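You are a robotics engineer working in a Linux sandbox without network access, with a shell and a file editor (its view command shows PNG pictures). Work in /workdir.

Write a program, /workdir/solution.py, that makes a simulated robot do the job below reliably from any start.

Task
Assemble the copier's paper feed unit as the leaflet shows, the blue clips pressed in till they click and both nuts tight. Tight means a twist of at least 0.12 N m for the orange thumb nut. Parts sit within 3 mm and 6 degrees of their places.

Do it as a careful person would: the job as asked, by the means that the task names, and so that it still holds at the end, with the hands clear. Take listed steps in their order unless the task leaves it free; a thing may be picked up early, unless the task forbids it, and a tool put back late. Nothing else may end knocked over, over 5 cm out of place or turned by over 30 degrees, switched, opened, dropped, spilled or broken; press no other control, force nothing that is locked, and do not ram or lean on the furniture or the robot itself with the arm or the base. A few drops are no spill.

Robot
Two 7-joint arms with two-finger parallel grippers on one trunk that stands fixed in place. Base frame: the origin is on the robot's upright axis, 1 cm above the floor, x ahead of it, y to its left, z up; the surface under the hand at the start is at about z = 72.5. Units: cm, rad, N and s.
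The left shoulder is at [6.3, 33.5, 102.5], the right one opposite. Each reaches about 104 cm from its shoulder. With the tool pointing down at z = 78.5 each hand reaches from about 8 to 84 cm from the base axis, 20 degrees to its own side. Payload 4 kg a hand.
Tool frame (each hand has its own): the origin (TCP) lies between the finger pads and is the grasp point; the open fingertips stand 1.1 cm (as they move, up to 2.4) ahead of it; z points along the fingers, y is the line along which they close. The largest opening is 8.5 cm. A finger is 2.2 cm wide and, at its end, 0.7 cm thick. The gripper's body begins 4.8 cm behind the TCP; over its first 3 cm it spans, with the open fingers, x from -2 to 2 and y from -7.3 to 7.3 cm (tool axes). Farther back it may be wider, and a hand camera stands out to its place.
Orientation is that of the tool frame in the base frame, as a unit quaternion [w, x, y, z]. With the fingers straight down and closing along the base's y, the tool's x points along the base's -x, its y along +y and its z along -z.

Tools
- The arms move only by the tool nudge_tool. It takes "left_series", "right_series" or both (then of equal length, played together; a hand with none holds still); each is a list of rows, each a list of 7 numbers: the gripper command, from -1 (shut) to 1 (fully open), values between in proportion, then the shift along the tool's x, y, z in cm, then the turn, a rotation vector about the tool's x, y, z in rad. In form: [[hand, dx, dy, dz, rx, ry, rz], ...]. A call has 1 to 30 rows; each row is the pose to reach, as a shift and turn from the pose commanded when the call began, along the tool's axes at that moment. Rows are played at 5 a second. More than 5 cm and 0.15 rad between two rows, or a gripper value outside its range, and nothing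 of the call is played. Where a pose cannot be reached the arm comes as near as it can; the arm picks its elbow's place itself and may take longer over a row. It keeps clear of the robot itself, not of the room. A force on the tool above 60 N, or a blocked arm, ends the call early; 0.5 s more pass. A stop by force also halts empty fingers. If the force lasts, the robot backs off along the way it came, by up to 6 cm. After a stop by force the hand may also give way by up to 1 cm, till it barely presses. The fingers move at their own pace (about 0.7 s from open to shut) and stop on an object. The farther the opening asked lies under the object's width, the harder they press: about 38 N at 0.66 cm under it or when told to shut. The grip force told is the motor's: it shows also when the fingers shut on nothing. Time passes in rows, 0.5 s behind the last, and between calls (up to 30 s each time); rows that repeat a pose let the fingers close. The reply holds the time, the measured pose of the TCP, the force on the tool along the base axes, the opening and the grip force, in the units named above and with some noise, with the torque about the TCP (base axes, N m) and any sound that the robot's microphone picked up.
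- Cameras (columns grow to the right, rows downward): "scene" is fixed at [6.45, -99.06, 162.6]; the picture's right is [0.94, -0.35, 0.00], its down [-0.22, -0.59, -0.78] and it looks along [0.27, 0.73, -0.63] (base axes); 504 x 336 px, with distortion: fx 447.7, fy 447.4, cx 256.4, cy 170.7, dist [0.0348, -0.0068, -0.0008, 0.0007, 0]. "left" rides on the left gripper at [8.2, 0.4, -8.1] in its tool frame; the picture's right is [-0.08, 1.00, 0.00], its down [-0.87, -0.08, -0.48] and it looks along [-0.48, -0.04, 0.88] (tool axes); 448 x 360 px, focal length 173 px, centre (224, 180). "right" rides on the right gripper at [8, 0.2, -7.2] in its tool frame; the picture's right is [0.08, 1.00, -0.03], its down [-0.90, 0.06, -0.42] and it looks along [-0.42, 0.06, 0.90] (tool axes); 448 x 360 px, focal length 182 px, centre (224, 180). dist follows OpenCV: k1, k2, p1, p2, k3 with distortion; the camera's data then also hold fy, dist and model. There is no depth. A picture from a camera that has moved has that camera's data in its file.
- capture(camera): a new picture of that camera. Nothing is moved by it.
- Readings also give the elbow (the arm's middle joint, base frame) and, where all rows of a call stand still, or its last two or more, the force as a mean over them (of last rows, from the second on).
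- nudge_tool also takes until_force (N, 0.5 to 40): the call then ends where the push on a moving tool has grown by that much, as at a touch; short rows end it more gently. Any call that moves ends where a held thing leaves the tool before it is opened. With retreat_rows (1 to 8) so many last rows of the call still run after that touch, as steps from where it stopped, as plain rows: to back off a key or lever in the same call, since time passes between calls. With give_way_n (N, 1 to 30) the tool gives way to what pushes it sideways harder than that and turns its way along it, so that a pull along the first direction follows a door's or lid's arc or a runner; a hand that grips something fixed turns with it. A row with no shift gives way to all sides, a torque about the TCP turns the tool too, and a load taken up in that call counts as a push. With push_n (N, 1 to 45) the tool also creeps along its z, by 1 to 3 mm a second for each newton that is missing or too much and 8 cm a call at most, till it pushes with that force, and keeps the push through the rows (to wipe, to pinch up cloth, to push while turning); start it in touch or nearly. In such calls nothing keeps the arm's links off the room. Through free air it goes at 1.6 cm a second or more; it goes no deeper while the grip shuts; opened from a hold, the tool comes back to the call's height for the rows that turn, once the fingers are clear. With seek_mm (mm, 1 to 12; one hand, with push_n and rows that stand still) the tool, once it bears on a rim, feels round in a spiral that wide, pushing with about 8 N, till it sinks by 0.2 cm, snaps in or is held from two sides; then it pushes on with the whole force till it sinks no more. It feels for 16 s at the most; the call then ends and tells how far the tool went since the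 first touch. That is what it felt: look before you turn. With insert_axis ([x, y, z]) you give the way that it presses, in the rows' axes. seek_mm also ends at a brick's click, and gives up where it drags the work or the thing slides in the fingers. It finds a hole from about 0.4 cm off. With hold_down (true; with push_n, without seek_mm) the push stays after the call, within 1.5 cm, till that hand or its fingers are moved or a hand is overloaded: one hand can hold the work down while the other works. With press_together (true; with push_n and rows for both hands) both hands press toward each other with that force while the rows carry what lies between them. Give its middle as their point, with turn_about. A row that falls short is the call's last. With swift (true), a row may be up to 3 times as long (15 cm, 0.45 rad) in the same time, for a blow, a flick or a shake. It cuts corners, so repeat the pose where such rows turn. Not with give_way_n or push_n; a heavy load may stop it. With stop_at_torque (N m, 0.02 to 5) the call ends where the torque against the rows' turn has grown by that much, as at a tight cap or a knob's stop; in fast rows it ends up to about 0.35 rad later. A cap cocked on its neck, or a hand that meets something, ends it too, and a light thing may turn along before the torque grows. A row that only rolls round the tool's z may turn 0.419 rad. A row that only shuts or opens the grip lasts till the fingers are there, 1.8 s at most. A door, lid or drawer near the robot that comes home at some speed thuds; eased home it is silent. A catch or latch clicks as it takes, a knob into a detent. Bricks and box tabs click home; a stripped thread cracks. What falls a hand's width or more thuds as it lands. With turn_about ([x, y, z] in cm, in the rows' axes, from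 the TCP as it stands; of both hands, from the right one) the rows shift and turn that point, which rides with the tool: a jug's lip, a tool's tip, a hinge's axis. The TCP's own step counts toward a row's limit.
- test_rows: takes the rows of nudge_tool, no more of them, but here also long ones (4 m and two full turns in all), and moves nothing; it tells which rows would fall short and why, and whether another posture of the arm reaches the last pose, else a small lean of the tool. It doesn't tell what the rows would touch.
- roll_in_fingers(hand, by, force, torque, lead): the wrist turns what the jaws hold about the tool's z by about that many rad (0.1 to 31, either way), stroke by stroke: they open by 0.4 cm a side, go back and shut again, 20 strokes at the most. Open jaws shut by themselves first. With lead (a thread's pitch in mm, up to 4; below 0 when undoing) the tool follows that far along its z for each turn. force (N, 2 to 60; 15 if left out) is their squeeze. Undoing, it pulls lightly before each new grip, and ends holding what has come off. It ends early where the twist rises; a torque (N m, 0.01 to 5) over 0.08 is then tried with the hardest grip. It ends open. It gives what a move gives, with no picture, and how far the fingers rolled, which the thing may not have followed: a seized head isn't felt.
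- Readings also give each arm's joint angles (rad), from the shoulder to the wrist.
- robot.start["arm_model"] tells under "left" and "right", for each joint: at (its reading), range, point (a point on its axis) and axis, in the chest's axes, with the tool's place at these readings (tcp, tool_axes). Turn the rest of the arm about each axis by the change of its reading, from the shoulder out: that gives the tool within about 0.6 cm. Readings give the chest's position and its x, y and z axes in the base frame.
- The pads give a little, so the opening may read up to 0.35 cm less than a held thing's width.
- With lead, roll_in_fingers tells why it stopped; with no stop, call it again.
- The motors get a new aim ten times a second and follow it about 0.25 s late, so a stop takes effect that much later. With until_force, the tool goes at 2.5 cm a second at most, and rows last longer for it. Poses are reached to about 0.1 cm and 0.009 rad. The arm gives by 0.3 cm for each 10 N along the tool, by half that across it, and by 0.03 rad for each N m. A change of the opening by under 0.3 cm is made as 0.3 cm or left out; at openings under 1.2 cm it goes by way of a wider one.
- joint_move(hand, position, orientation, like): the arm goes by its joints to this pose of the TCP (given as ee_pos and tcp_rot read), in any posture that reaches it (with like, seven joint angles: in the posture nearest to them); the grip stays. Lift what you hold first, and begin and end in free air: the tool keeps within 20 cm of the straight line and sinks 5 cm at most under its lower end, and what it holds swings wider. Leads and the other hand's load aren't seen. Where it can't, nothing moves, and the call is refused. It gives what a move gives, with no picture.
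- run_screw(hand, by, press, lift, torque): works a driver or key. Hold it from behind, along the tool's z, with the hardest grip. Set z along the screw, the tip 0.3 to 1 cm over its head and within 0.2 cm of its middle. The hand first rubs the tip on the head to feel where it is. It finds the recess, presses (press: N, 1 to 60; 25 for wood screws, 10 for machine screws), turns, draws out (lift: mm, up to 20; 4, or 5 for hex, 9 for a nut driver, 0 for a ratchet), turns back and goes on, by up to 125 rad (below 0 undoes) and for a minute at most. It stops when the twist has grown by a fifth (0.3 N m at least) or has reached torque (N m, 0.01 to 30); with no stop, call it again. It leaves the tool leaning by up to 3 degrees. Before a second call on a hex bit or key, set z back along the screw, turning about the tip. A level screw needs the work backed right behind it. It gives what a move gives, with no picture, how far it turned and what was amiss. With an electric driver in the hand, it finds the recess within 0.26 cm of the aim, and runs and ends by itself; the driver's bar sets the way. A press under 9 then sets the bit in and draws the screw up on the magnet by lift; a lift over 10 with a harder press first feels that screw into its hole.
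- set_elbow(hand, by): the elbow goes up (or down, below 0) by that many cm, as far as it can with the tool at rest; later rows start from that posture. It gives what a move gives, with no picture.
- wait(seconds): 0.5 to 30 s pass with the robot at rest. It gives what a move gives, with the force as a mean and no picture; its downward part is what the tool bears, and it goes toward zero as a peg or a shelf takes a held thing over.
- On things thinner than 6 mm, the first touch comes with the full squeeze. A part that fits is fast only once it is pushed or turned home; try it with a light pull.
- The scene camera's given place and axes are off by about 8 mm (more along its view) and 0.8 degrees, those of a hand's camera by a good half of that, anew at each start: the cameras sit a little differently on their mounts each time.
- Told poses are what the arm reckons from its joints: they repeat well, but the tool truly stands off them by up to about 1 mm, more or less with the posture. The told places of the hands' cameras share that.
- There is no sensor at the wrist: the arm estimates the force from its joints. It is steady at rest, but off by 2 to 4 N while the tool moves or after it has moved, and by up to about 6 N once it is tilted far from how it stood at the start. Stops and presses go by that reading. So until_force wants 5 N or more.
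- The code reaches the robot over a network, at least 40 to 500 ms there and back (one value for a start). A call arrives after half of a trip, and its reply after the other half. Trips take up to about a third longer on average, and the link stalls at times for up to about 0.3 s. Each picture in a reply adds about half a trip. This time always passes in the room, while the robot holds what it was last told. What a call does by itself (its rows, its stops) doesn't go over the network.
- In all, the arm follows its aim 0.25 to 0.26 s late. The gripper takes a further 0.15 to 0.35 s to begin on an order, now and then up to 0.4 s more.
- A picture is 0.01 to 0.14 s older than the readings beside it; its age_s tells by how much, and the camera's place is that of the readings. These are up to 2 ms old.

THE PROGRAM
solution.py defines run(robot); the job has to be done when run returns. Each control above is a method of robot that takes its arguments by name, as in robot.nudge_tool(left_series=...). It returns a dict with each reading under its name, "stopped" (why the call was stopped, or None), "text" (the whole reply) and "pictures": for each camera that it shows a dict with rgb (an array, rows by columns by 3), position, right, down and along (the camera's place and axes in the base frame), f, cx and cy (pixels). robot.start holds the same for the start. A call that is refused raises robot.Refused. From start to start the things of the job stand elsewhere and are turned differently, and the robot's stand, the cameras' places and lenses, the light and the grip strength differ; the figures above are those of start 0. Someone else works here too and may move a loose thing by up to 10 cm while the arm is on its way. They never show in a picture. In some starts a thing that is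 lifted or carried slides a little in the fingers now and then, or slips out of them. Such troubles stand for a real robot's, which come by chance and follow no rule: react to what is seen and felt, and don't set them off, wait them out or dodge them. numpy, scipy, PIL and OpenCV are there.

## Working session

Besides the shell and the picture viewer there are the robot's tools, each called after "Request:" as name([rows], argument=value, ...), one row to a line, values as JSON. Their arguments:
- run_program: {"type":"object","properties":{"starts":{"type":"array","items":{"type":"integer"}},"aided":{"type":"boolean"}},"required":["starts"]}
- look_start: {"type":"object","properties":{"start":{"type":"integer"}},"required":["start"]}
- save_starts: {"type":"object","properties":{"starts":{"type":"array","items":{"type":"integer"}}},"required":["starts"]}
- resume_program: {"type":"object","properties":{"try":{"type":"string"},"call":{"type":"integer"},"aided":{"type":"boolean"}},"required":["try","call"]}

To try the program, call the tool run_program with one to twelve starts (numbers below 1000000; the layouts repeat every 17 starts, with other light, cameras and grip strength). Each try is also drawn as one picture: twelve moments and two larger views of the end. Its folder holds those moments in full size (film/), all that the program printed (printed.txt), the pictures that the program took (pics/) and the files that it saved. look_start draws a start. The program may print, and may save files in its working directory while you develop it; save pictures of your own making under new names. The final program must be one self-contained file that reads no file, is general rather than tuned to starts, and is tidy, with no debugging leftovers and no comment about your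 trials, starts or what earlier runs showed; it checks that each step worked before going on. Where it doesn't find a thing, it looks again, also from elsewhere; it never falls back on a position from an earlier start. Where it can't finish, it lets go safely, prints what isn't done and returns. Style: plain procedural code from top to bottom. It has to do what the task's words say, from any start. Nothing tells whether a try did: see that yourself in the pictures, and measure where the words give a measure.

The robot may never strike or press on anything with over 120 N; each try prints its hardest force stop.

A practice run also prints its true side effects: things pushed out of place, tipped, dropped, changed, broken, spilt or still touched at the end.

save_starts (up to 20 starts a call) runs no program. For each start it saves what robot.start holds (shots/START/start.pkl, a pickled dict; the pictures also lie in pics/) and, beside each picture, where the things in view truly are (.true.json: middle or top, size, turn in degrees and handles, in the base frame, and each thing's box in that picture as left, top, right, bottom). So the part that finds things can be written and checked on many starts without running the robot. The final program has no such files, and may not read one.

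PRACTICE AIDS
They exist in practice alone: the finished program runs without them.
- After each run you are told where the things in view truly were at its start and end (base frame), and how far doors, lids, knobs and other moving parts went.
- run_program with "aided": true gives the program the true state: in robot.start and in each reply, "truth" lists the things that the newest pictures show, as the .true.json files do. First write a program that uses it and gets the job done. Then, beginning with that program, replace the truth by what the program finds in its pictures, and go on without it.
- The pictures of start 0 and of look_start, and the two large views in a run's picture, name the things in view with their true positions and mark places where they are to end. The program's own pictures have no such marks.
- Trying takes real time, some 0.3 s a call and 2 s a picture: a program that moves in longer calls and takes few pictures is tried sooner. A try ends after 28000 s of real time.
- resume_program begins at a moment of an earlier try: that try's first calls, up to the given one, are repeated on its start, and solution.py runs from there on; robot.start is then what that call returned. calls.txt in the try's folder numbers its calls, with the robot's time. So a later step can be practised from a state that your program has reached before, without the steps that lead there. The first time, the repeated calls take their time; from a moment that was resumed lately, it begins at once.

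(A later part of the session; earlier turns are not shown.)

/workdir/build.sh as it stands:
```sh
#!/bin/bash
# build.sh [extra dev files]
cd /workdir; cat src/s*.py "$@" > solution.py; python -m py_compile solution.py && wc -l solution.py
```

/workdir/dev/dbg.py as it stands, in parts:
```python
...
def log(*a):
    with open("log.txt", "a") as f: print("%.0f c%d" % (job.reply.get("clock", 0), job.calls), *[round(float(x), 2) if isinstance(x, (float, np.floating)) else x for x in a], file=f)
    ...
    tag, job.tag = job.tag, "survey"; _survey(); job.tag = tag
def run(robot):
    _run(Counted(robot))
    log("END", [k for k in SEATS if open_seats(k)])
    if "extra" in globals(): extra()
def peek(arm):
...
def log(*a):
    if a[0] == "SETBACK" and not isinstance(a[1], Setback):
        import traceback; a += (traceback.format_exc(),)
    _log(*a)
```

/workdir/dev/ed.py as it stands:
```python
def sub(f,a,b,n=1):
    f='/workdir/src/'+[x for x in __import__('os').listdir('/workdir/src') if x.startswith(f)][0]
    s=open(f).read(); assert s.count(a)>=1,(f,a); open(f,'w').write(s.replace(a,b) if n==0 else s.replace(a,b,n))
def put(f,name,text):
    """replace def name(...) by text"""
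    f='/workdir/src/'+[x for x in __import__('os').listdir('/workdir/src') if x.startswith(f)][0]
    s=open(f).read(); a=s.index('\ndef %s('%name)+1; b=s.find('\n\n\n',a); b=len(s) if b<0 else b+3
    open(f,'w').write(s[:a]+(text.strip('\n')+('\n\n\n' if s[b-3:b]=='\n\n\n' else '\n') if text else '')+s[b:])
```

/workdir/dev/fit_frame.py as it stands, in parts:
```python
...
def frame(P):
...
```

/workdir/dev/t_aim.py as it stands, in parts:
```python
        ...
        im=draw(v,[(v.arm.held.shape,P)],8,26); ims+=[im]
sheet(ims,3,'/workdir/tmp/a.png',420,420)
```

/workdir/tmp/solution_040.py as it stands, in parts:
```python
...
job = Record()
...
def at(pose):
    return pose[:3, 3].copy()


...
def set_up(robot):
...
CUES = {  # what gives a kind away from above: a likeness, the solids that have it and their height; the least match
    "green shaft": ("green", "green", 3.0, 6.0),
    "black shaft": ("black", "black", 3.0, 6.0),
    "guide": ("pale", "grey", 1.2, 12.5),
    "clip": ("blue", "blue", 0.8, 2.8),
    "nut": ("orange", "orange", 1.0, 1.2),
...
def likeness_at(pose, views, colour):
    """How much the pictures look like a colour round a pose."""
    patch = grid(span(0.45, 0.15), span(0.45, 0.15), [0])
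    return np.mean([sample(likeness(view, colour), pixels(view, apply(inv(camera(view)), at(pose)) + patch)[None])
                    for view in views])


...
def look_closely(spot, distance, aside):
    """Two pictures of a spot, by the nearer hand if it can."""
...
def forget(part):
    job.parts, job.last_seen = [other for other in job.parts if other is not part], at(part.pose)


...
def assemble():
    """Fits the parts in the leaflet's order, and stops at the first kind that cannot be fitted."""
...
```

Request:
run_program(starts=[508,509,510,511,512,513])

```text
start 508: the program ran to its end; ended at 1254 s after 647 calls; force stops 0; side effects: none; picture: runs/041_start508/film.png
truly, at the start (base frame, cm): pad spring middle [38.9, -5.7, 75.1], turned -167.0 degrees; cork separation pad middle [34.5, 1.4, 75.6], turned -83.0 degrees; white bearing middle [28.0, 26.9, 75.4], turned 116.0 degrees; white bearing middle [28.6, 21.1, 75.4], turned -66.0 degrees; white bearing middle [60.2, -9.9, 75.4], turned -89.0 degrees; white bearing middle [27.4, 11.0, 75.4], turned 106.0 degrees; green pick roller shaft middle [50.9, 33.1, 77.2], turned 97.0 degrees; black transport roller shaft middle [56.9, -18.8, 77.2], turned -83.0 degrees; paper guide middle [45.2, 29.8, 76.0], turned -91.0 degrees; blue bearing clip middle [23.5, 17.1, 74.6], turned 168.0 degrees; blue bearing clip middle [52.7, 18.7, 75.2], turned -178.0 degrees; blue bearing clip middle [55.1, 3.0, 75.2], turned -37.0 degrees; blue bearing clip middle [31.0, -24.5, 75.2], turned 72.0 degrees; orange thumb nut middle [30.6, -3.9, 75.2], turned -168.0 degrees; orange thumb nut middle [46.1, -10.9, 75.2], turned 38.0 degrees; feed unit frame middle [44.7, 6.6, 77.8], turned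 -83.0 degrees
truly, at the end (base frame, cm): cork separation pad middle [42.4, 6.3, 76.5], turned -84.0 degrees; white bearing middle [48.1, -2.4, 77.7], turned 96.0 degrees; white bearing middle [43.5, -2.9, 77.7], turned -84.0 degrees; white bearing middle [41.4, 15.5, 77.7], turned 96.0 degrees; green pick roller shaft middle [42.5, 5.9, 78.2], turned -84.0 degrees; black transport roller shaft middle [47.2, 6.4, 78.2], turned -84.0 degrees; paper guide middle [44.8, 6.6, 80.3], turned -84.0 degrees; blue bearing clip middle [46.1, 16.0, 79.6], turned -84.0 degrees; blue bearing clip middle [41.4, 15.5, 79.6], turned 97.0 degrees; blue bearing clip middle [43.4, -2.9, 79.6], turned 96.0 degrees; blue bearing clip middle [48.1, -2.4, 79.6], turned 96.0 degrees; orange thumb nut middle [45.5, 0.0, 80.9], turned 82.0 degrees; orange thumb nut middle [44.0, 13.1, 80.9], turned -78.0 degrees
The feed unit is assembled.

start 509: the program ran to its end; ended at 1771 s after 817 calls; force stops 0; side effects: none; picture: runs/041_start509/film.png
truly, at the start (base frame, cm): pad spring middle [32.8, 5.9, 73.8], turned -116.0 degrees; cork separation pad middle [33.2, -4.9, 74.3], turned -94.0 degrees; white bearing middle [33.4, 27.1, 74.1], turned 71.0 degrees; white bearing middle [37.0, 15.8, 74.1], turned -125.0 degrees; white bearing middle [26.9, -0.6, 74.1], turned 58.0 degrees; white bearing middle [34.6, -14.3, 74.1], turned -164.0 degrees; green pick roller shaft middle [55.2, 23.3, 75.9], turned -94.0 degrees; black transport roller shaft middle [51.5, -29.0, 75.9], turned -94.0 degrees; paper guide middle [48.8, 21.6, 74.7], turned -103.0 degrees; blue bearing clip middle [59.4, 21.1, 73.9], turned -152.0 degrees; blue bearing clip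 middle [27.8, 6.7, 73.9], turned -108.0 degrees; blue bearing clip middle [55.0, 2.8, 73.9], turned -107.0 degrees; blue bearing clip middle [27.1, -22.0, 73.9], turned 152.0 degrees; orange thumb nut middle [40.4, -21.0, 73.9], turned -140.0 degrees; orange thumb nut middle [25.5, -29.3, 73.9], turned 90.0 degrees; feed unit frame middle [44.2, -1.8, 76.5], turned -94.0 degrees
truly, at the end (base frame, cm): cork separation pad middle [41.9, -1.6, 75.2], turned -94.0 degrees; white bearing middle [42.6, 7.7, 76.4], turned -94.0 degrees; white bearing middle [41.2, -10.8, 76.4], turned 86.0 degrees; white bearing middle [45.8, -11.2, 76.4], turned 86.0 degrees; green pick roller shaft middle [41.8, -2.0, 76.9], turned -94.0 degrees; black transport roller shaft middle [46.5, -2.3, 76.9], turned -95.0 degrees; paper guide middle [44.2, -1.8, 79.1], turned -95.0 degrees; blue bearing clip middle [45.8, -11.1, 78.3], turned -95.0 degrees; blue bearing clip middle [41.2, -10.8, 78.3], turned -94.0 degrees; blue bearing clip middle [47.3, 7.4, 78.3], turned 85.0 degrees; blue bearing clip middle [42.6, 7.7, 78.3], turned -94.0 degrees; orange thumb nut middle [43.7, -8.3, 79.6], turned 97.0 degrees; orange thumb nut middle [44.7, 4.9, 79.6], turned 162.0 degrees
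Setback: the clip slipped.
Setback: the nut slipped.
The feed unit is assembled.

start 510: the program ran to its end; ended at 1381 s after 611 calls; force stops 0; side effects: none; picture: runs/041_start510/film.png
truly, at the start (base frame, cm): pad spring middle [42.1, 4.0, 73.7], turned 156.0 degrees; cork separation pad middle [41.3, -5.4, 74.2], turned -84.0 degrees; white bearing middle [34.9, -2.3, 74.0], turned 171.0 degrees; white bearing middle [46.3, 20.3, 74.0], turned -160.0 degrees; white bearing middle [37.6, -9.4, 74.0], turned -149.0 degrees; white bearing middle [38.2, -32.0, 74.0], turned -6.0 degrees; green pick roller shaft middle [57.8, 26.1, 75.8], turned -84.0 degrees; black transport roller shaft middle [63.5, -25.7, 75.8], turned -84.0 degrees; paper guide middle [51.1, 25.0, 74.6], turned -91.0 degrees; blue bearing clip middle [32.9, 12.5, 73.8], turned 41.0 degrees; blue bearing clip middle [33.2, 28.7, 73.8], turned -97.0 degrees; blue bearing clip middle [38.3, 4.0, 73.8], turned 144.0 degrees; blue bearing clip middle [42.2, -34.8, 73.8], turned -105.0 degrees; orange thumb nut middle [58.5, 5.8, 73.8], turned 35.0 degrees; orange thumb nut middle [40.0, -20.9, 73.8], turned -166.0 degrees; feed unit frame middle [51.5, -0.4, 76.4], turned -84.0 degrees
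truly, at the end (base frame, cm): white bearing middle [48.3, 8.5, 76.3], turned 96.0 degrees; white bearing middle [54.9, -9.3, 76.3], turned -84.0 degrees; green pick roller shaft middle [49.3, -1.1, 76.8], turned -84.0 degrees; black transport roller shaft middle [54.0, -0.6, 76.8], turned -84.0 degrees; paper guide middle [51.6, -0.4, 78.9], turned -85.0 degrees; blue bearing clip middle [50.2, -9.8, 78.2], turned 96.0 degrees; blue bearing clip middle [48.3, 8.5, 78.2], turned 96.0 degrees; blue bearing clip middle [54.8, -9.3, 78.2], turned 96.0 degrees; blue bearing clip middle [52.9, 9.0, 78.2], turned -84.0 degrees; orange thumb nut middle [50.9, 6.2, 79.5], turned -83.0 degrees; orange thumb nut middle [52.2, -7.0, 79.5], turned 68.0 degrees
Setback: the clip is not where it was.
The feed unit is assembled.

start 511: the program ran to its end; ended at 1343 s after 692 calls; force stops 0; side effects: none; picture: runs/041_start511/film.png
truly, at the start (base frame, cm): pad spring middle [36.5, -17.2, 74.8], turned 130.0 degrees; cork separation pad middle [35.3, -12.2, 75.2], turned -88.0 degrees; white bearing middle [32.6, -19.0, 75.1], turned -55.0 degrees; white bearing middle [56.7, 1.0, 75.1], turned -129.0 degrees; white bearing middle [28.9, -4.4, 75.1], turned 69.0 degrees; white bearing middle [57.2, -13.5, 75.1], turned -85.0 degrees; green pick roller shaft middle [53.8, 17.4, 76.9], turned 92.0 degrees; black transport roller shaft middle [55.6, -33.8, 76.9], turned -88.0 degrees; paper guide middle [47.9, 14.2, 75.6], turned 83.0 degrees; blue bearing clip middle [27.1, -17.6, 74.3], turned -9.0 degrees; blue bearing clip middle [26.3, 21.7, 74.7], turned 166.0 degrees; blue bearing clip middle [33.5, -38.7, 74.9], turned -52.0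 degrees; blue bearing clip middle [30.7, -28.9, 74.9], turned 19.0 degrees; orange thumb nut middle [27.1, -11.9, 74.3], turned -64.0 degrees; orange thumb nut middle [50.7, -36.7, 74.9], turned -13.0 degrees; feed unit leaflet middle [73.3, -5.3, 86.9], turned -89.0 degrees
truly, at the end (base frame, cm): cork separation pad middle [43.4, -8.1, 76.2], turned -88.0 degrees; white bearing middle [47.7, 1.0, 77.3], turned -89.0 degrees; white bearing middle [43.1, 0.9, 77.3], turned 91.0 degrees; green pick roller shaft middle [43.4, -8.6, 77.8], turned -88.0 degrees; black transport roller shaft middle [47.9, -8.5, 77.8], turned -89.0 degrees; paper guide middle [45.7, -8.1, 79.9], turned 91.0 degrees; blue bearing clip middle [47.7, 1.0, 79.2], turned -88.0 degrees; blue bearing clip middle [43.1, 0.9, 79.2], turned 92.0 degrees; blue bearing clip middle [48.2, -17.1, 79.2], turned -88.0 degrees; blue bearing clip middle [43.6, -17.2, 79.2], turned 92.0 degrees; orange thumb nut middle [45.8, -14.6, 80.4], turned -59.0 degrees; orange thumb nut middle [45.5, -1.6, 80.4], turned -15.0 degrees
Setback: the clip slipped.
The feed unit is assembled.

start 512: the program ran to its end; ended at 1458 s after 729 calls; force stops 0; side effects: none; picture: runs/041_start512/film.png
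truly, at the start (base frame, cm): pad spring middle [39.8, -10.5, 74.3], turned 87.0 degrees; cork separation pad middle [39.2, -4.2, 74.8], turned -90.0 degrees; white bearing middle [62.8, 8.3, 74.6], turned -97.0 degrees; white bearing middle [30.9, 13.5, 74.4], turned 45.0 degrees; white bearing middle [35.6, -29.5, 74.6], turned -58.0 degrees; white bearing middle [40.2, -17.6, 74.6], turned -128.0 degrees; green pick roller shaft middle [59.1, 25.9, 76.5], turned 90.0 degrees; black transport roller shaft middle [59.6, -27.0, 76.5], turned -90.0 degrees; paper guide middle [51.1, 26.2, 75.2], turned 109.0 degrees; blue bearing clip middle [45.6, 15.9, 74.4], turned -143.0 degrees; blue bearing clip middle [36.3, 26.1, 74.4], turned -43.0 degrees; blue bearing clip middle [31.7, 10.7, 74.4], turned 78.0 degrees; blue bearing clip middle [32.0, -11.9, 74.4], turned -99.0 degrees; orange thumb nut middle [33.6, -14.8, 74.5], turned 77.0 degrees; orange thumb nut middle [52.0, -22.3, 74.5], turned -70.0 degrees; feed unit frame middle [50.0, -0.2, 77.1], turned -90.0 degrees
truly, at the end (base frame, cm): white bearing middle [52.5, -9.6, 77.0], turned -90.0 degrees; white bearing middle [47.8, -9.6, 77.0], turned -90.0 degrees; green pick roller shaft middle [47.7, -0.6, 77.5], turned -90.0 degrees; black transport roller shaft middle [52.4, -0.6, 77.5], turned -90.0 degrees; paper guide middle [50.1, -0.3, 79.7], turned 90.0 degrees; blue bearing clip middle [52.5, -9.6, 78.9], turned 90.0 degrees; blue bearing clip middle [52.4, 9.2, 78.9], turned 90.0 degrees; blue bearing clip middle [47.8, -9.6, 78.9], turned 91.0 degrees; orange thumb nut middle [50.1, -6.9, 80.2], turned 56.0 degrees
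Setback: the bearing is not where it was.
Setback: the bearing is not where it was.
Setback: the black shaft did not go in.
Setback: the guide slipped.
The feed unit is assembled.

start 513: the program ran to its end; ended at 1334 s after 650 calls; force stops 0; side effects: none; picture: runs/041_start513/film.png
truly, at the start (base frame, cm): pad spring middle [49.1, -12.6, 75.4], turned 28.0 degrees; cork separation pad middle [48.9, -6.8, 75.8], turned -92.0 degrees; white bearing middle [41.0, 22.2, 75.1], turned 0.0 degrees; white bearing middle [45.4, 26.1, 75.7], turned -43.0 degrees; white bearing middle [61.6, -39.3, 75.7], turned 108.0 degrees; white bearing middle [72.8, -15.9, 75.6], turned 39.0 degrees; green pick roller shaft middle [69.7, 22.2, 77.5], turned -92.0 degrees; black transport roller shaft middle [68.1, -30.0, 77.5], turned -92.0 degrees; paper guide middle [62.4, 20.6, 76.2], turned -92.0 degrees; blue bearing clip middle [42.0, -16.3, 75.4], turned -94.0 degrees; blue bearing clip middle [47.3, 11.1, 75.4], turned -66.0 degrees; blue bearing clip middle [45.1, -0.9, 75.4], turned -127.0 degrees; blue bearing clip middle [39.9, -25.6, 74.9], turned 179.0 degrees; orange thumb nut middle [72.3, -5.0, 75.5], turned -132.0 degrees; orange thumb nut middle [51.6, -26.0, 75.5], turned -49.0 degrees; feed unit frame middle [59.7, -3.2, 78.0], turned -92.0 degrees
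truly, at the end (base frame, cm): white bearing middle [57.6, 6.1, 78.0], turned -91.0 degrees; white bearing middle [61.8, -12.5, 78.0], turned 89.0 degrees; green pick roller shaft middle [57.3, -3.5, 78.5], turned -91.0 degrees; black transport roller shaft middle [62.0, -3.6, 78.5], turned -91.0 degrees; paper guide middle [59.7, -3.2, 80.6], turned -91.0 degrees; blue bearing clip middle [57.6, 6.2, 79.9], turned -91.0 degrees; blue bearing clip middle [62.3, 6.1, 79.9], turned 89.0 degrees; blue bearing clip middle [61.8, -12.5, 79.9], turned -91.0 degrees; orange thumb nut middle [59.9, 3.5, 81.2], turned -110.0 degrees; orange thumb nut middle [59.6, -9.8, 81.2], turned -27.0 degrees
Setback: the clip slipped.
Setback: the guide slipped.
The feed unit is assembled.
```

```bash
cd /workdir/dev; cat hidden.py; cat > endpics.py <<'E'
import sys,glob,cv2,numpy as np
ims=[]
for s in sys.argv[2:]:
    d='/workdir/runs/%s_start%s'%(sys.argv[1],s)
    f=cv2.imread(d+'/film.png'); print(f.shape, sorted(glob.glob(d+'/film/*'))[-3:])
    p=sorted(glob.glob(d+'/pics/*.png'))[-1]
    im=cv2.imread(p)[::-1,::-1].copy(); cv2.putText(im,s,(3,14),0,.5,(255,0,255),1); ims.append(im)
cv2.imwrite('/workdir/tmp/a.png',np.hstack(ims))
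E
python endpics.py 041 512 513
```

```text
"""hidden.py RUN start:x,y,zmid,yaw ... : crops of the spring/pad seat from the program's own pictures"""
import sys, glob, json, os, numpy as np, cv2
run=sys.argv[1]; rows=[]
for a in sys.argv[2:]:
    s,v=a.split(':'); x,y,z,yaw=map(float,v.split(',')); yaw=np.radians(yaw)
    ey=np.array([-np.sin(yaw),np.cos(yaw),0]); ex=np.array([np.cos(yaw),np.sin(yaw),0])
    mid=np.array([x,y,z]); seat=mid-2.3*ey-[0,0,1.5]
    items=[]
    for f in sorted(glob.glob(f'/workdir/runs/{run}_start{s}/pics/*_*t.json'), key=lambda f:int(os.path.basename(f).split('_')[0])):
        c=json.load(open(f)); R=np.array([c['right'],c['down'],c['along']]); p=R@(seat-c['position'])
        tcp=np.array(c['position'])+R.T@[0,4.2,10.8]
        low=tcp[2]-z<5.2 and abs((tcp-mid)@ex)<13 and abs((tcp-mid)@ey)<6
        items.append((f,p[:2]/p[2]*c['f']+[c['cx'],c['cy']],p[2],c['f'],low))
    last=[it for it,nx in zip(items,items[1:]) if it[4] and not nx[4]][:8]
    tiles=[]
    for f,uv,d,fo,_ in last:
        im=cv2.imread(f[:-4]+'png'); k=150/(7*fo/max(d,5))
        t=cv2.warpAffine(im,np.array([[k,0,75-k*uv[0]],[0,k,75-k*uv[1]]]),(150,150),flags=cv2.INTER_CUBIC)
        cv2.putText(t,s+':'+os.path.basename(f).split('_')[0],(2,12),0,.4,(0,0,255),1); tiles.append(t)
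    rows.append(np.hstack(tiles+[np.zeros((150,150,3),np.uint8)]*(8-len(tiles))))
cv2.imwrite('/workdir/tmp/hidden.png',np.vstack(rows))
(1000, 1280, 3) ['/workdir/runs/041_start512/film/09_942s.png', '/workdir/runs/041_start512/film/10_1203s.png', '/workdir/runs/041_start512/film/11_1458s.png']
(1000, 1280, 3) ['/workdir/runs/041_start513/film/09_977s.png', '/workdir/runs/041_start513/film/10_1185s.png', '/workdir/runs/041_start513/film/11_1334s.png']
```

View /workdir/runs/041_start512/film.png

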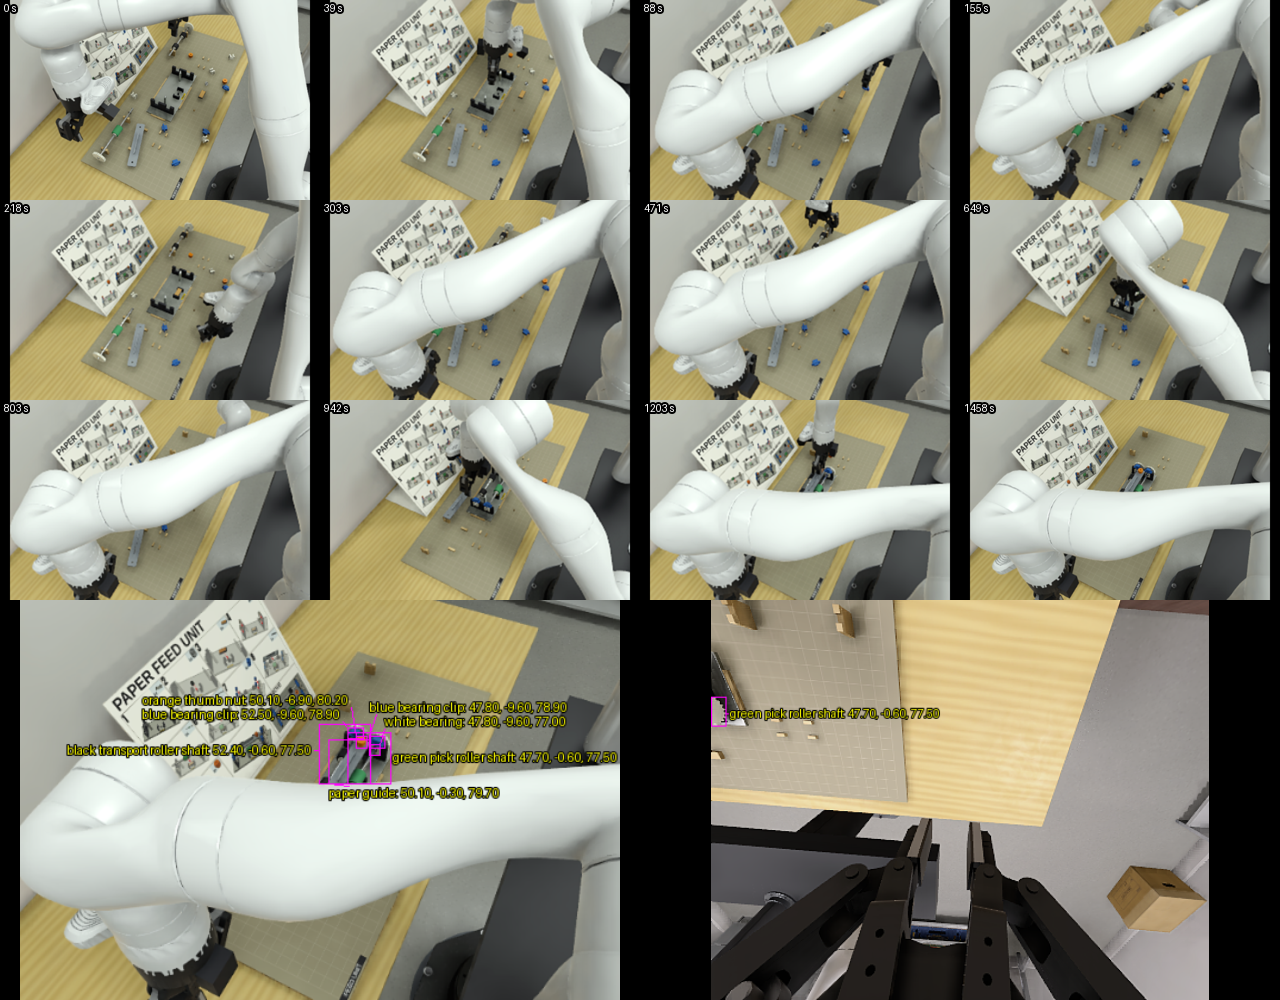

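View /workdir/tmp/a.png

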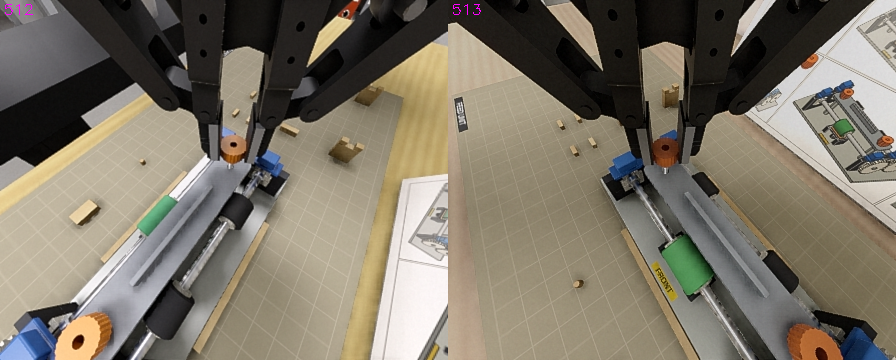

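```bash
cd /workdir/dev && cat > e_.py <<'E'
from ed import *
sub('s6','''def run(robot):
    set_up(robot)
    assemble()
''','''def review():
    """Looks at the unit once more. A clip or nut that does not show in its seat counts as not fitted."""
    fasteners = [part for part in job.parts if part.seat and part.kind in ("clip", "nut")]
    views = fasteners and look_closely(at(job.frame.pose) + 5 * Z, 20, 0.15)
    for part in fasteners:
        log("review", part.kind, [likeness_at(part.pose, [view], CUES[part.kind][0]) for view in views])
        if views and likeness_at(part.pose, views, CUES[part.kind][0]) < 0.2:
            job.trouble = f"a {part.kind} does not show in its seat"
            forget(part)


def run(robot):
    set_up(robot)
    assemble()
    with suppress(*job.mishaps):
        review()
''')
E
python e_.py; cd ..; ./build.sh dev/dbg.py
```

```text
1815 solution.py
```

Request:
run_program(starts=[512,445,446,447], aided=true)

```text
start 512: the program ran to its end; ended at 1328 s after 654 calls; force stops 0; side effects: none; picture: runs/042_start512/film.png
truly, at the start (base frame, cm): pad spring middle [39.8, -10.5, 74.3], turned 87.0 degrees; cork separation pad middle [39.2, -4.2, 74.8], turned -90.0 degrees; white bearing middle [62.8, 8.3, 74.6], turned -97.0 degrees; white bearing middle [30.9, 13.5, 74.4], turned 45.0 degrees; white bearing middle [35.6, -29.5, 74.6], turned -58.0 degrees; white bearing middle [40.2, -17.6, 74.6], turned -128.0 degrees; green pick roller shaft middle [59.1, 25.9, 76.5], turned 90.0 degrees; black transport roller shaft middle [59.6, -27.0, 76.5], turned -90.0 degrees; paper guide middle [51.1, 26.2, 75.2], turned 109.0 degrees; blue bearing clip middle [45.6, 15.9, 74.4], turned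 -143.0 degrees; blue bearing clip middle [36.3, 26.1, 74.4], turned -43.0 degrees; blue bearing clip middle [31.7, 10.7, 74.4], turned 78.0 degrees; blue bearing clip middle [32.0, -11.9, 74.4], turned -99.0 degrees; orange thumb nut middle [33.6, -14.8, 74.5], turned 77.0 degrees; orange thumb nut middle [52.0, -22.3, 74.5], turned -70.0 degrees; feed unit frame middle [50.0, -0.2, 77.1], turned -90.0 degrees
truly, at the end (base frame, cm): white bearing middle [52.4, -9.6, 77.0], turned -90.0 degrees; white bearing middle [47.7, -9.7, 77.0], turned -90.0 degrees; green pick roller shaft middle [47.7, -0.7, 77.5], turned -90.0 degrees; black transport roller shaft middle [52.4, -0.6, 77.5], turned -90.0 degrees; paper guide middle [50.1, -0.3, 79.7], turned 91.0 degrees; blue bearing clip middle [52.4, -9.6, 78.9], turned 91.0 degrees; blue bearing clip middle [52.3, 9.2, 78.9], turned 90.0 degrees; blue bearing clip middle [47.7, -9.6, 78.9], turned 90.0 degrees; orange thumb nut middle [50.1, -6.9, 80.2], turned 65.0 degrees
Setback: the guide slipped.
The feed unit is assembled.

start 445: the program ran to its end; ended at 1474 s after 627 calls; force stops 0; side effects: none; picture: runs/042_start445/film.png
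truly, at the start (base frame, cm): pad spring middle [49.1, -12.6, 75.4], turned 28.0 degrees; cork separation pad middle [48.9, -6.8, 75.8], turned -92.0 degrees; white bearing middle [41.0, 22.2, 75.1], turned 0.0 degrees; white bearing middle [45.4, 26.1, 75.7], turned -43.0 degrees; white bearing middle [61.6, -39.3, 75.7], turned 108.0 degrees; white bearing middle [72.8, -15.9, 75.6], turned 39.0 degrees; green pick roller shaft middle [69.7, 22.2, 77.5], turned -92.0 degrees; black transport roller shaft middle [68.1, -30.0, 77.5], turned -92.0 degrees; paper guide middle [62.4, 20.6, 76.2], turned -92.0 degrees; blue bearing clip middle [42.0, -16.3, 75.4], turned -94.0 degrees; blue bearing clip middle [47.3, 11.1, 75.4], turned -66.0 degrees; blue bearing clip middle [45.1, -0.9, 75.4], turned -127.0 degrees; blue bearing clip middle [39.3, -25.6, 74.9], turned -179.0 degrees; orange thumb nut middle [72.3, -5.0, 75.5], turned -132.0 degrees; orange thumb nut middle [51.6, -26.0, 75.5], turned -49.0 degrees; feed unit frame middle [59.7, -3.2, 78.0], turned -92.0 degrees
truly, at the end (base frame, cm): cork separation pad middle [57.3, -3.1, 76.8], turned -92.0 degrees; white bearing middle [57.7, 6.1, 78.0], turned 88.0 degrees; white bearing middle [62.3, 6.0, 78.0], turned -92.0 degrees; white bearing middle [57.1, -12.4, 78.0], turned 88.0 degrees; white bearing middle [61.7, -12.5, 78.0], turned 88.0 degrees; green pick roller shaft middle [57.4, -3.6, 78.5], turned -92.0 degrees; black transport roller shaft middle [62.0, -3.7, 78.5], turned -92.0 degrees; paper guide middle [59.7, -3.2, 80.6], turned -92.0 degrees; blue bearing clip middle [62.3, 6.0, 79.9], turned -92.0 degrees; blue bearing clip middle [61.7, -12.5, 79.9], turned -92.0 degrees;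 blue bearing clip middle [57.7, 6.1, 79.9], turned 88.0 degrees; orange thumb nut middle [59.9, 3.4, 81.2], turned -111.0 degrees; orange thumb nut middle [59.5, -9.8, 81.2], turned -37.0 degrees
Not fitted: 1 x nut (a nut does not show in its seat).

start 446: the program ran to its end; ended at 1320 s after 677 calls; force stops 0; side effects: none; picture: runs/042_start446/film.png
truly, at the start (base frame, cm): pad spring middle [43.9, -1.6, 75.2], turned 122.0 degrees; cork separation pad middle [40.9, -7.2, 75.7], turned -85.0 degrees; white bearing middle [34.5, 0.1, 75.5], turned 95.0 degrees; white bearing middle [32.8, 26.7, 75.5], turned 139.0 degrees; white bearing middle [35.4, -3.9, 75.5], turned 146.0 degrees; white bearing middle [35.3, -10.4, 75.5], turned -15.0 degrees; green pick roller shaft middle [57.8, 22.8, 77.3], turned 95.0 degrees; black transport roller shaft middle [61.9, -27.5, 77.3], turned -85.0 degrees; paper guide middle [50.9, 20.5, 76.0], turned -85.0 degrees; blue bearing clip middle [64.8, -10.8, 75.3], turned 121.0 degrees; blue bearing clip middle [41.8, 10.9, 75.3], turned 12.0 degrees; blue bearing clip middle [57.8, 3.1, 75.3], turned 159.0 degrees; blue bearing clip middle [62.3, 2.6, 75.3], turned -157.0 degrees; orange thumb nut middle [49.5, -22.9, 75.3], turned -50.0 degrees; orange thumb nut middle [59.6, -14.8, 75.3], turned 81.0 degrees; feed unit frame middle [50.9, -2.6, 77.8], turned -85.0 degrees
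truly, at the end (base frame, cm): cork separation pad middle [48.6, -2.8, 76.6], turned -86.0 degrees; white bearing middle [49.4, -11.7, 77.7], turned 94.0 degrees; white bearing middle [48.0, 6.1, 77.7], turned 94.0 degrees; white bearing middle [53.9, -11.4, 77.7], turned 94.0 degrees; green pick roller shaft middle [48.8, -3.2, 78.2], turned -86.0 degrees; black transport roller shaft middle [53.2, -2.9, 78.2], turned -86.0 degrees; paper guide middle [51.0, -2.6, 80.3], turned -86.0 degrees; blue bearing clip middle [48.0, 6.1, 79.6], turned -85.0 degrees; blue bearing clip middle [52.5, 6.5, 79.6], turned -86.0 degrees; blue bearing clip middle [53.9, -11.4, 79.6], turned -86.0 degrees; blue bearing clip middle [49.4, -11.7, 79.6], turned 95.0 degrees; orange thumb nut middle [51.4, -9.0, 80.8], turned -53.0 degrees; orange thumb nut middle [50.4, 3.8, 80.8], turned 74.0 degrees
Setback: the bearing is not where it was.
Setback: no hand can take the bearing.
Setback: the bearing is not where it was.
The feed unit is assembled.

start 447: the program ran to its end; ended at 1451 s after 651 calls; force stops 0; side effects: none; picture: runs/042_start447/film.png
truly, at the start (base frame, cm): pad spring middle [37.2, 17.1, 75.1], turned 10.0 degrees; cork separation pad middle [35.7, 6.8, 75.6], turned -88.0 degrees; white bearing middle [55.1, 19.1, 75.4], turned -178.0 degrees; white bearing middle [31.8, 3.6, 75.4], turned 140.0 degrees; white bearing middle [32.0, -16.6, 75.4], turned -78.0 degrees; white bearing middle [54.8, 8.1, 75.4], turned -123.0 degrees; green pick roller shaft middle [54.4, 36.6, 77.2], turned 92.0 degrees; black transport roller shaft middle [56.0, -15.0, 77.2], turned -88.0 degrees; paper guide middle [45.1, 33.4, 75.6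], turned 80.0 degrees; blue bearing clip middle [25.8, 31.1, 74.8], turned -127.0 degrees; blue bearing clip middle [31.0, 27.5, 75.2], turned 85.0 degrees; blue bearing clip middle [30.1, 18.2, 75.2], turned 164.0 degrees; blue bearing clip middle [38.7, 0.2, 75.2], turned -91.0 degrees; orange thumb nut middle [48.7, -22.6, 75.2], turned -165.0 degrees; orange thumb nut middle [38.2, -9.1, 75.2], turned -7.0 degrees; feed unit frame middle [46.1, 11.0, 77.7], turned -88.0 degrees
truly, at the end (base frame, cm): white bearing middle [48.2, 20.3, 77.7], turned -87.0 degrees; white bearing middle [44.5, 1.8, 77.7], turned 93.0 degrees; white bearing middle [43.6, 20.1, 77.7], turned -87.0 degrees; white bearing middle [49.1, 2.1, 77.7], turned -87.0 degrees; green pick roller shaft middle [44.1, 10.5, 78.1], turned -87.0 degrees; black transport roller shaft middle [48.6, 10.8, 78.1], turned -87.0 degrees; paper guide middle [46.3, 11.0, 80.3], turned 92.0 degrees; blue bearing clip middle [44.4, 1.8, 79.5], turned -88.0 degrees; blue bearing clip middle [43.6, 20.1, 79.5], turned 93.0 degrees; blue bearing clip middle [48.2, 20.3, 79.5], turned 92.0 degrees; blue bearing clip middle [49.0, 2.0, 79.5], turned -87.0 degrees; orange thumb nut middle [46.6, 4.5, 80.8], turned 134.0 degrees; orange thumb nut middle [46.0, 17.6, 80.8], turned -70.0 degrees
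The feed unit is assembled.
```

```bash
cd /workdir; cat final.sh build.sh; grep review runs/042_start*/log.txt; grep -n "def review" -A45 src/s6*.py; grep -n "def likeness_at" -A40 src/*.py
```

```text
#!/bin/bash
# final.sh [out] : solution without logging
cd /workdir; O=${1:-solution.py}; cat src/s*.py | grep -v -E '^\s*(log|checkpoint)\(' > $O; python -m py_compile $O && wc -l $O
#!/bin/bash
# build.sh [extra dev files]
cd /workdir; cat src/s*.py "$@" > solution.py; python -m py_compile solution.py && wc -l solution.py
runs/042_start445/log.txt:1469 c626 review clip [np.float32(0.74534667), np.float32(0.5009901)]
runs/042_start445/log.txt:1469 c626 review clip [np.float32(0.88377327), np.float32(0.64995813)]
runs/042_start445/log.txt:1469 c626 review clip [np.float32(0.97843975), np.float32(0.8472257)]
runs/042_start445/log.txt:1469 c626 review clip [np.float32(0.9823095), np.float32(0.8839618)]
runs/042_start445/log.txt:1469 c626 review nut [np.float32(0.3924603), np.float32(0.09740283)]
runs/042_start445/log.txt:1469 c626 review nut [np.float32(0.0735685), np.float32(0.011101089)]
runs/042_start446/log.txt:1316 c676 review clip [np.float32(0.9685113), np.float32(0.9059506)]
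runs/042_start446/log.txt:1316 c676 review clip [np.float32(0.9911188), np.float32(0.86872643)]
runs/042_start446/log.txt:1316 c676 review clip [np.float32(1.0), np.float32(0.762646)]
runs/042_start446/log.txt:1316 c676 review clip [np.float32(0.9956191), np.float32(0.7583361)]
runs/042_start446/log.txt:1316 c676 review nut [np.float32(0.64982945), np.float32(0.14535561)]
runs/042_start446/log.txt:1316 c676 review nut [np.float32(0.30809867), np.float32(0.6022014)]
runs/042_start447/log.txt:1447 c650 review clip [np.float32(0.91179764), np.float32(0.7198415)]
runs/042_start447/log.txt:1447 c650 review clip [np.float32(0.989717), np.float32(0.8492622)]
runs/042_start447/log.txt:1447 c650 review clip [np.float32(1.0), np.float32(1.0)]
runs/042_start447/log.txt:1447 c650 review clip [np.float32(1.0), np.float32(0.9979839)]
runs/042_start447/log.txt:1447 c650 review nut [np.float32(1.0), np.float32(0.9562904)]
runs/042_start447/log.txt:1447 c650 review nut [np.float32(0.18540336), np.float32(0.2742882)]
runs/042_start512/log.txt:1325 c653 review clip [np.float32(0.8363493), np.float32(0.662903)]
runs/042_start512/log.txt:1325 c653 review clip [np.float32(0.9151593), np.float32(0.7113249)]
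runs/042_start512/log.txt:1325 c653 review clip [np.float32(0.9991097), np.float32(0.89135915)]
runs/042_start512/log.txt:1325 c653 review clip [np.float32(0.99589723), np.float32(0.8997763)]
runs/042_start512/log.txt:1325 c653 review nut [np.float32(0.7251692), np.float32(0.32690912)]
runs/042_start512/log.txt:1325 c653 review nut [np.float32(0.12846182), np.float32(0.33556503)]
312:def review():
313-    """Looks at the unit once more. A clip or nut that does not show in its seat counts as not fitted."""
314-    fasteners = [part for part in job.parts if part.seat and part.kind in ("clip", "nut")]
315-    views = fasteners and look_closely(at(job.frame.pose) + 5 * Z, 20, 0.15)
316-    for part in fasteners:
317-        log("review", part.kind, [likeness_at(part.pose, [view], CUES[part.kind][0]) for view in views])
318-        if views and likeness_at(part.pose, views, CUES[part.kind][0]) < 0.2:
319-            job.trouble = f"a {part.kind} does not show in its seat"
320-            forget(part)
321-
322-
323-def run(robot):
324-    set_up(robot)
325-    assemble()
326-    with suppress(*job.mishaps):
327-        review()
328-    for arm in job.arms:
329-        with suppress(*job.mishaps):
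330-            park(arm)
331-    left = [f"{len(open_seats(kind))} x {kind}" for kind in SEATS if open_seats(kind)]
332-    print(f"Not fitted: {', '.join(left)} ({job.trouble})." if left else "The feed unit is assembled.")
src/s4_find.py:141:def likeness_at(pose, views, colour):
src/s4_find.py-142-    """How much the pictures look like a colour round a pose."""
src/s4_find.py-143-    patch = grid(span(0.45, 0.15), span(0.45, 0.15), [0])
src/s4_find.py-144-    return np.mean([sample(likeness(view, colour), pixels(view, apply(inv(camera(view)), at(pose)) + patch)[None])
src/s4_find.py-145-                    for view in views])
src/s4_find.py-146-
src/s4_find.py-147-
src/s4_find.py-148-def floor_gap(shape, pose):
src/s4_find.py-149-    """How far a part hovers over the table, the board or the frame."""
src/s4_find.py-150-    foot = np.r_[at(pose)[:2], apply(pose, shape.corners)[:, 2].min()]
src/s4_find.py-151-    return min(outside(thing.shape, apply(inv(thing.pose), [foot]))[0] for thing in (job.room, job.frame))
src/s4_find.py-152-
src/s4_find.py-153-
src/s4_find.py-154-def resting_guesses(kind, spot, views, screens):
src/s4_find.py-155-    """The few best rough poses of a part that rests level at about a spot."""
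src/s4_find.py-156-    shape, offsets = job.shapes[kind], grid(span(1, 0.1), span(1, 0.1), np.arange(-0.6, 1.1, 0.2))
src/s4_find.py-157-    guesses = []
src/s4_find.py-158-    for rest, period in RESTS[kind]:
src/s4_find.py-159-        middle = shift(spot - Z * apply(turn(rest), shape.corners)[:, 2].min())
src/s4_find.py-160-        count = 0 if period in (TIPS, WEDGED) else int(period / max(0.22 / shape.high.max(), 0.05)) + 1
src/s4_find.py-161-        tried = sweep(shape, [middle @ turn(Z * k * period / count) @ turn(rest) for k in range(count)], views,
src/s4_find.py-162-                      offsets, screens)
src/s4_find.py-163-        guesses += [t for k, t in enumerate(tried) if t is best([t, tried[k - 1], tried[(k + 1) % count]])]
src/s4_find.py-164-    if kind == "guide" and covers(job.frame, [spot], 0)[0]:  # between the shafts it may stand at any angle
src/s4_find.py-165-        rolled = [shift(spot + Z) @ attitude(job.frame.pose) @ turn(X * roll) for roll in span(3, 0.2)]
src/s4_find.py-166-        guesses += leading(sweep(shape, rolled, views, offsets, screens), 3)
src/s4_find.py-167-    return leading(guesses, 2 + len(RESTS[kind]))
src/s4_find.py-168-
src/s4_find.py-169-
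src/s4_find.py-170-def leaning_guesses(kind, guesses, known, views, screens):
src/s4_find.py-171-    """The few best rough poses of a part that may lean on something."""
src/s4_find.py-172-    size = job.shapes[kind].high.max()
src/s4_find.py-173-    if kind in LONG:
src/s4_find.py-174-        tilted = [guess.pose @ turn(Y * pitch) for guess in guesses for pitch in span(0.36, 0.06)]
src/s4_find.py-175-    else:
src/s4_find.py-176-        tilted = [turned(guess.pose, turn(Z * k * np.pi / 3)[:3, 0] * 0.35 / size)
src/s4_find.py-177-                  for guess in guesses for k in range(6)]
src/s4_find.py-178-    offsets = grid(*[span(0.35 + 0.05 * size, 0.1)] * 3)
src/s4_find.py-179-    return leading(guesses + sweep(job.shapes[kind], [*known, *tilted], views, offsets, screens), 3)
src/s4_find.py-180-
src/s4_find.py-181-
```

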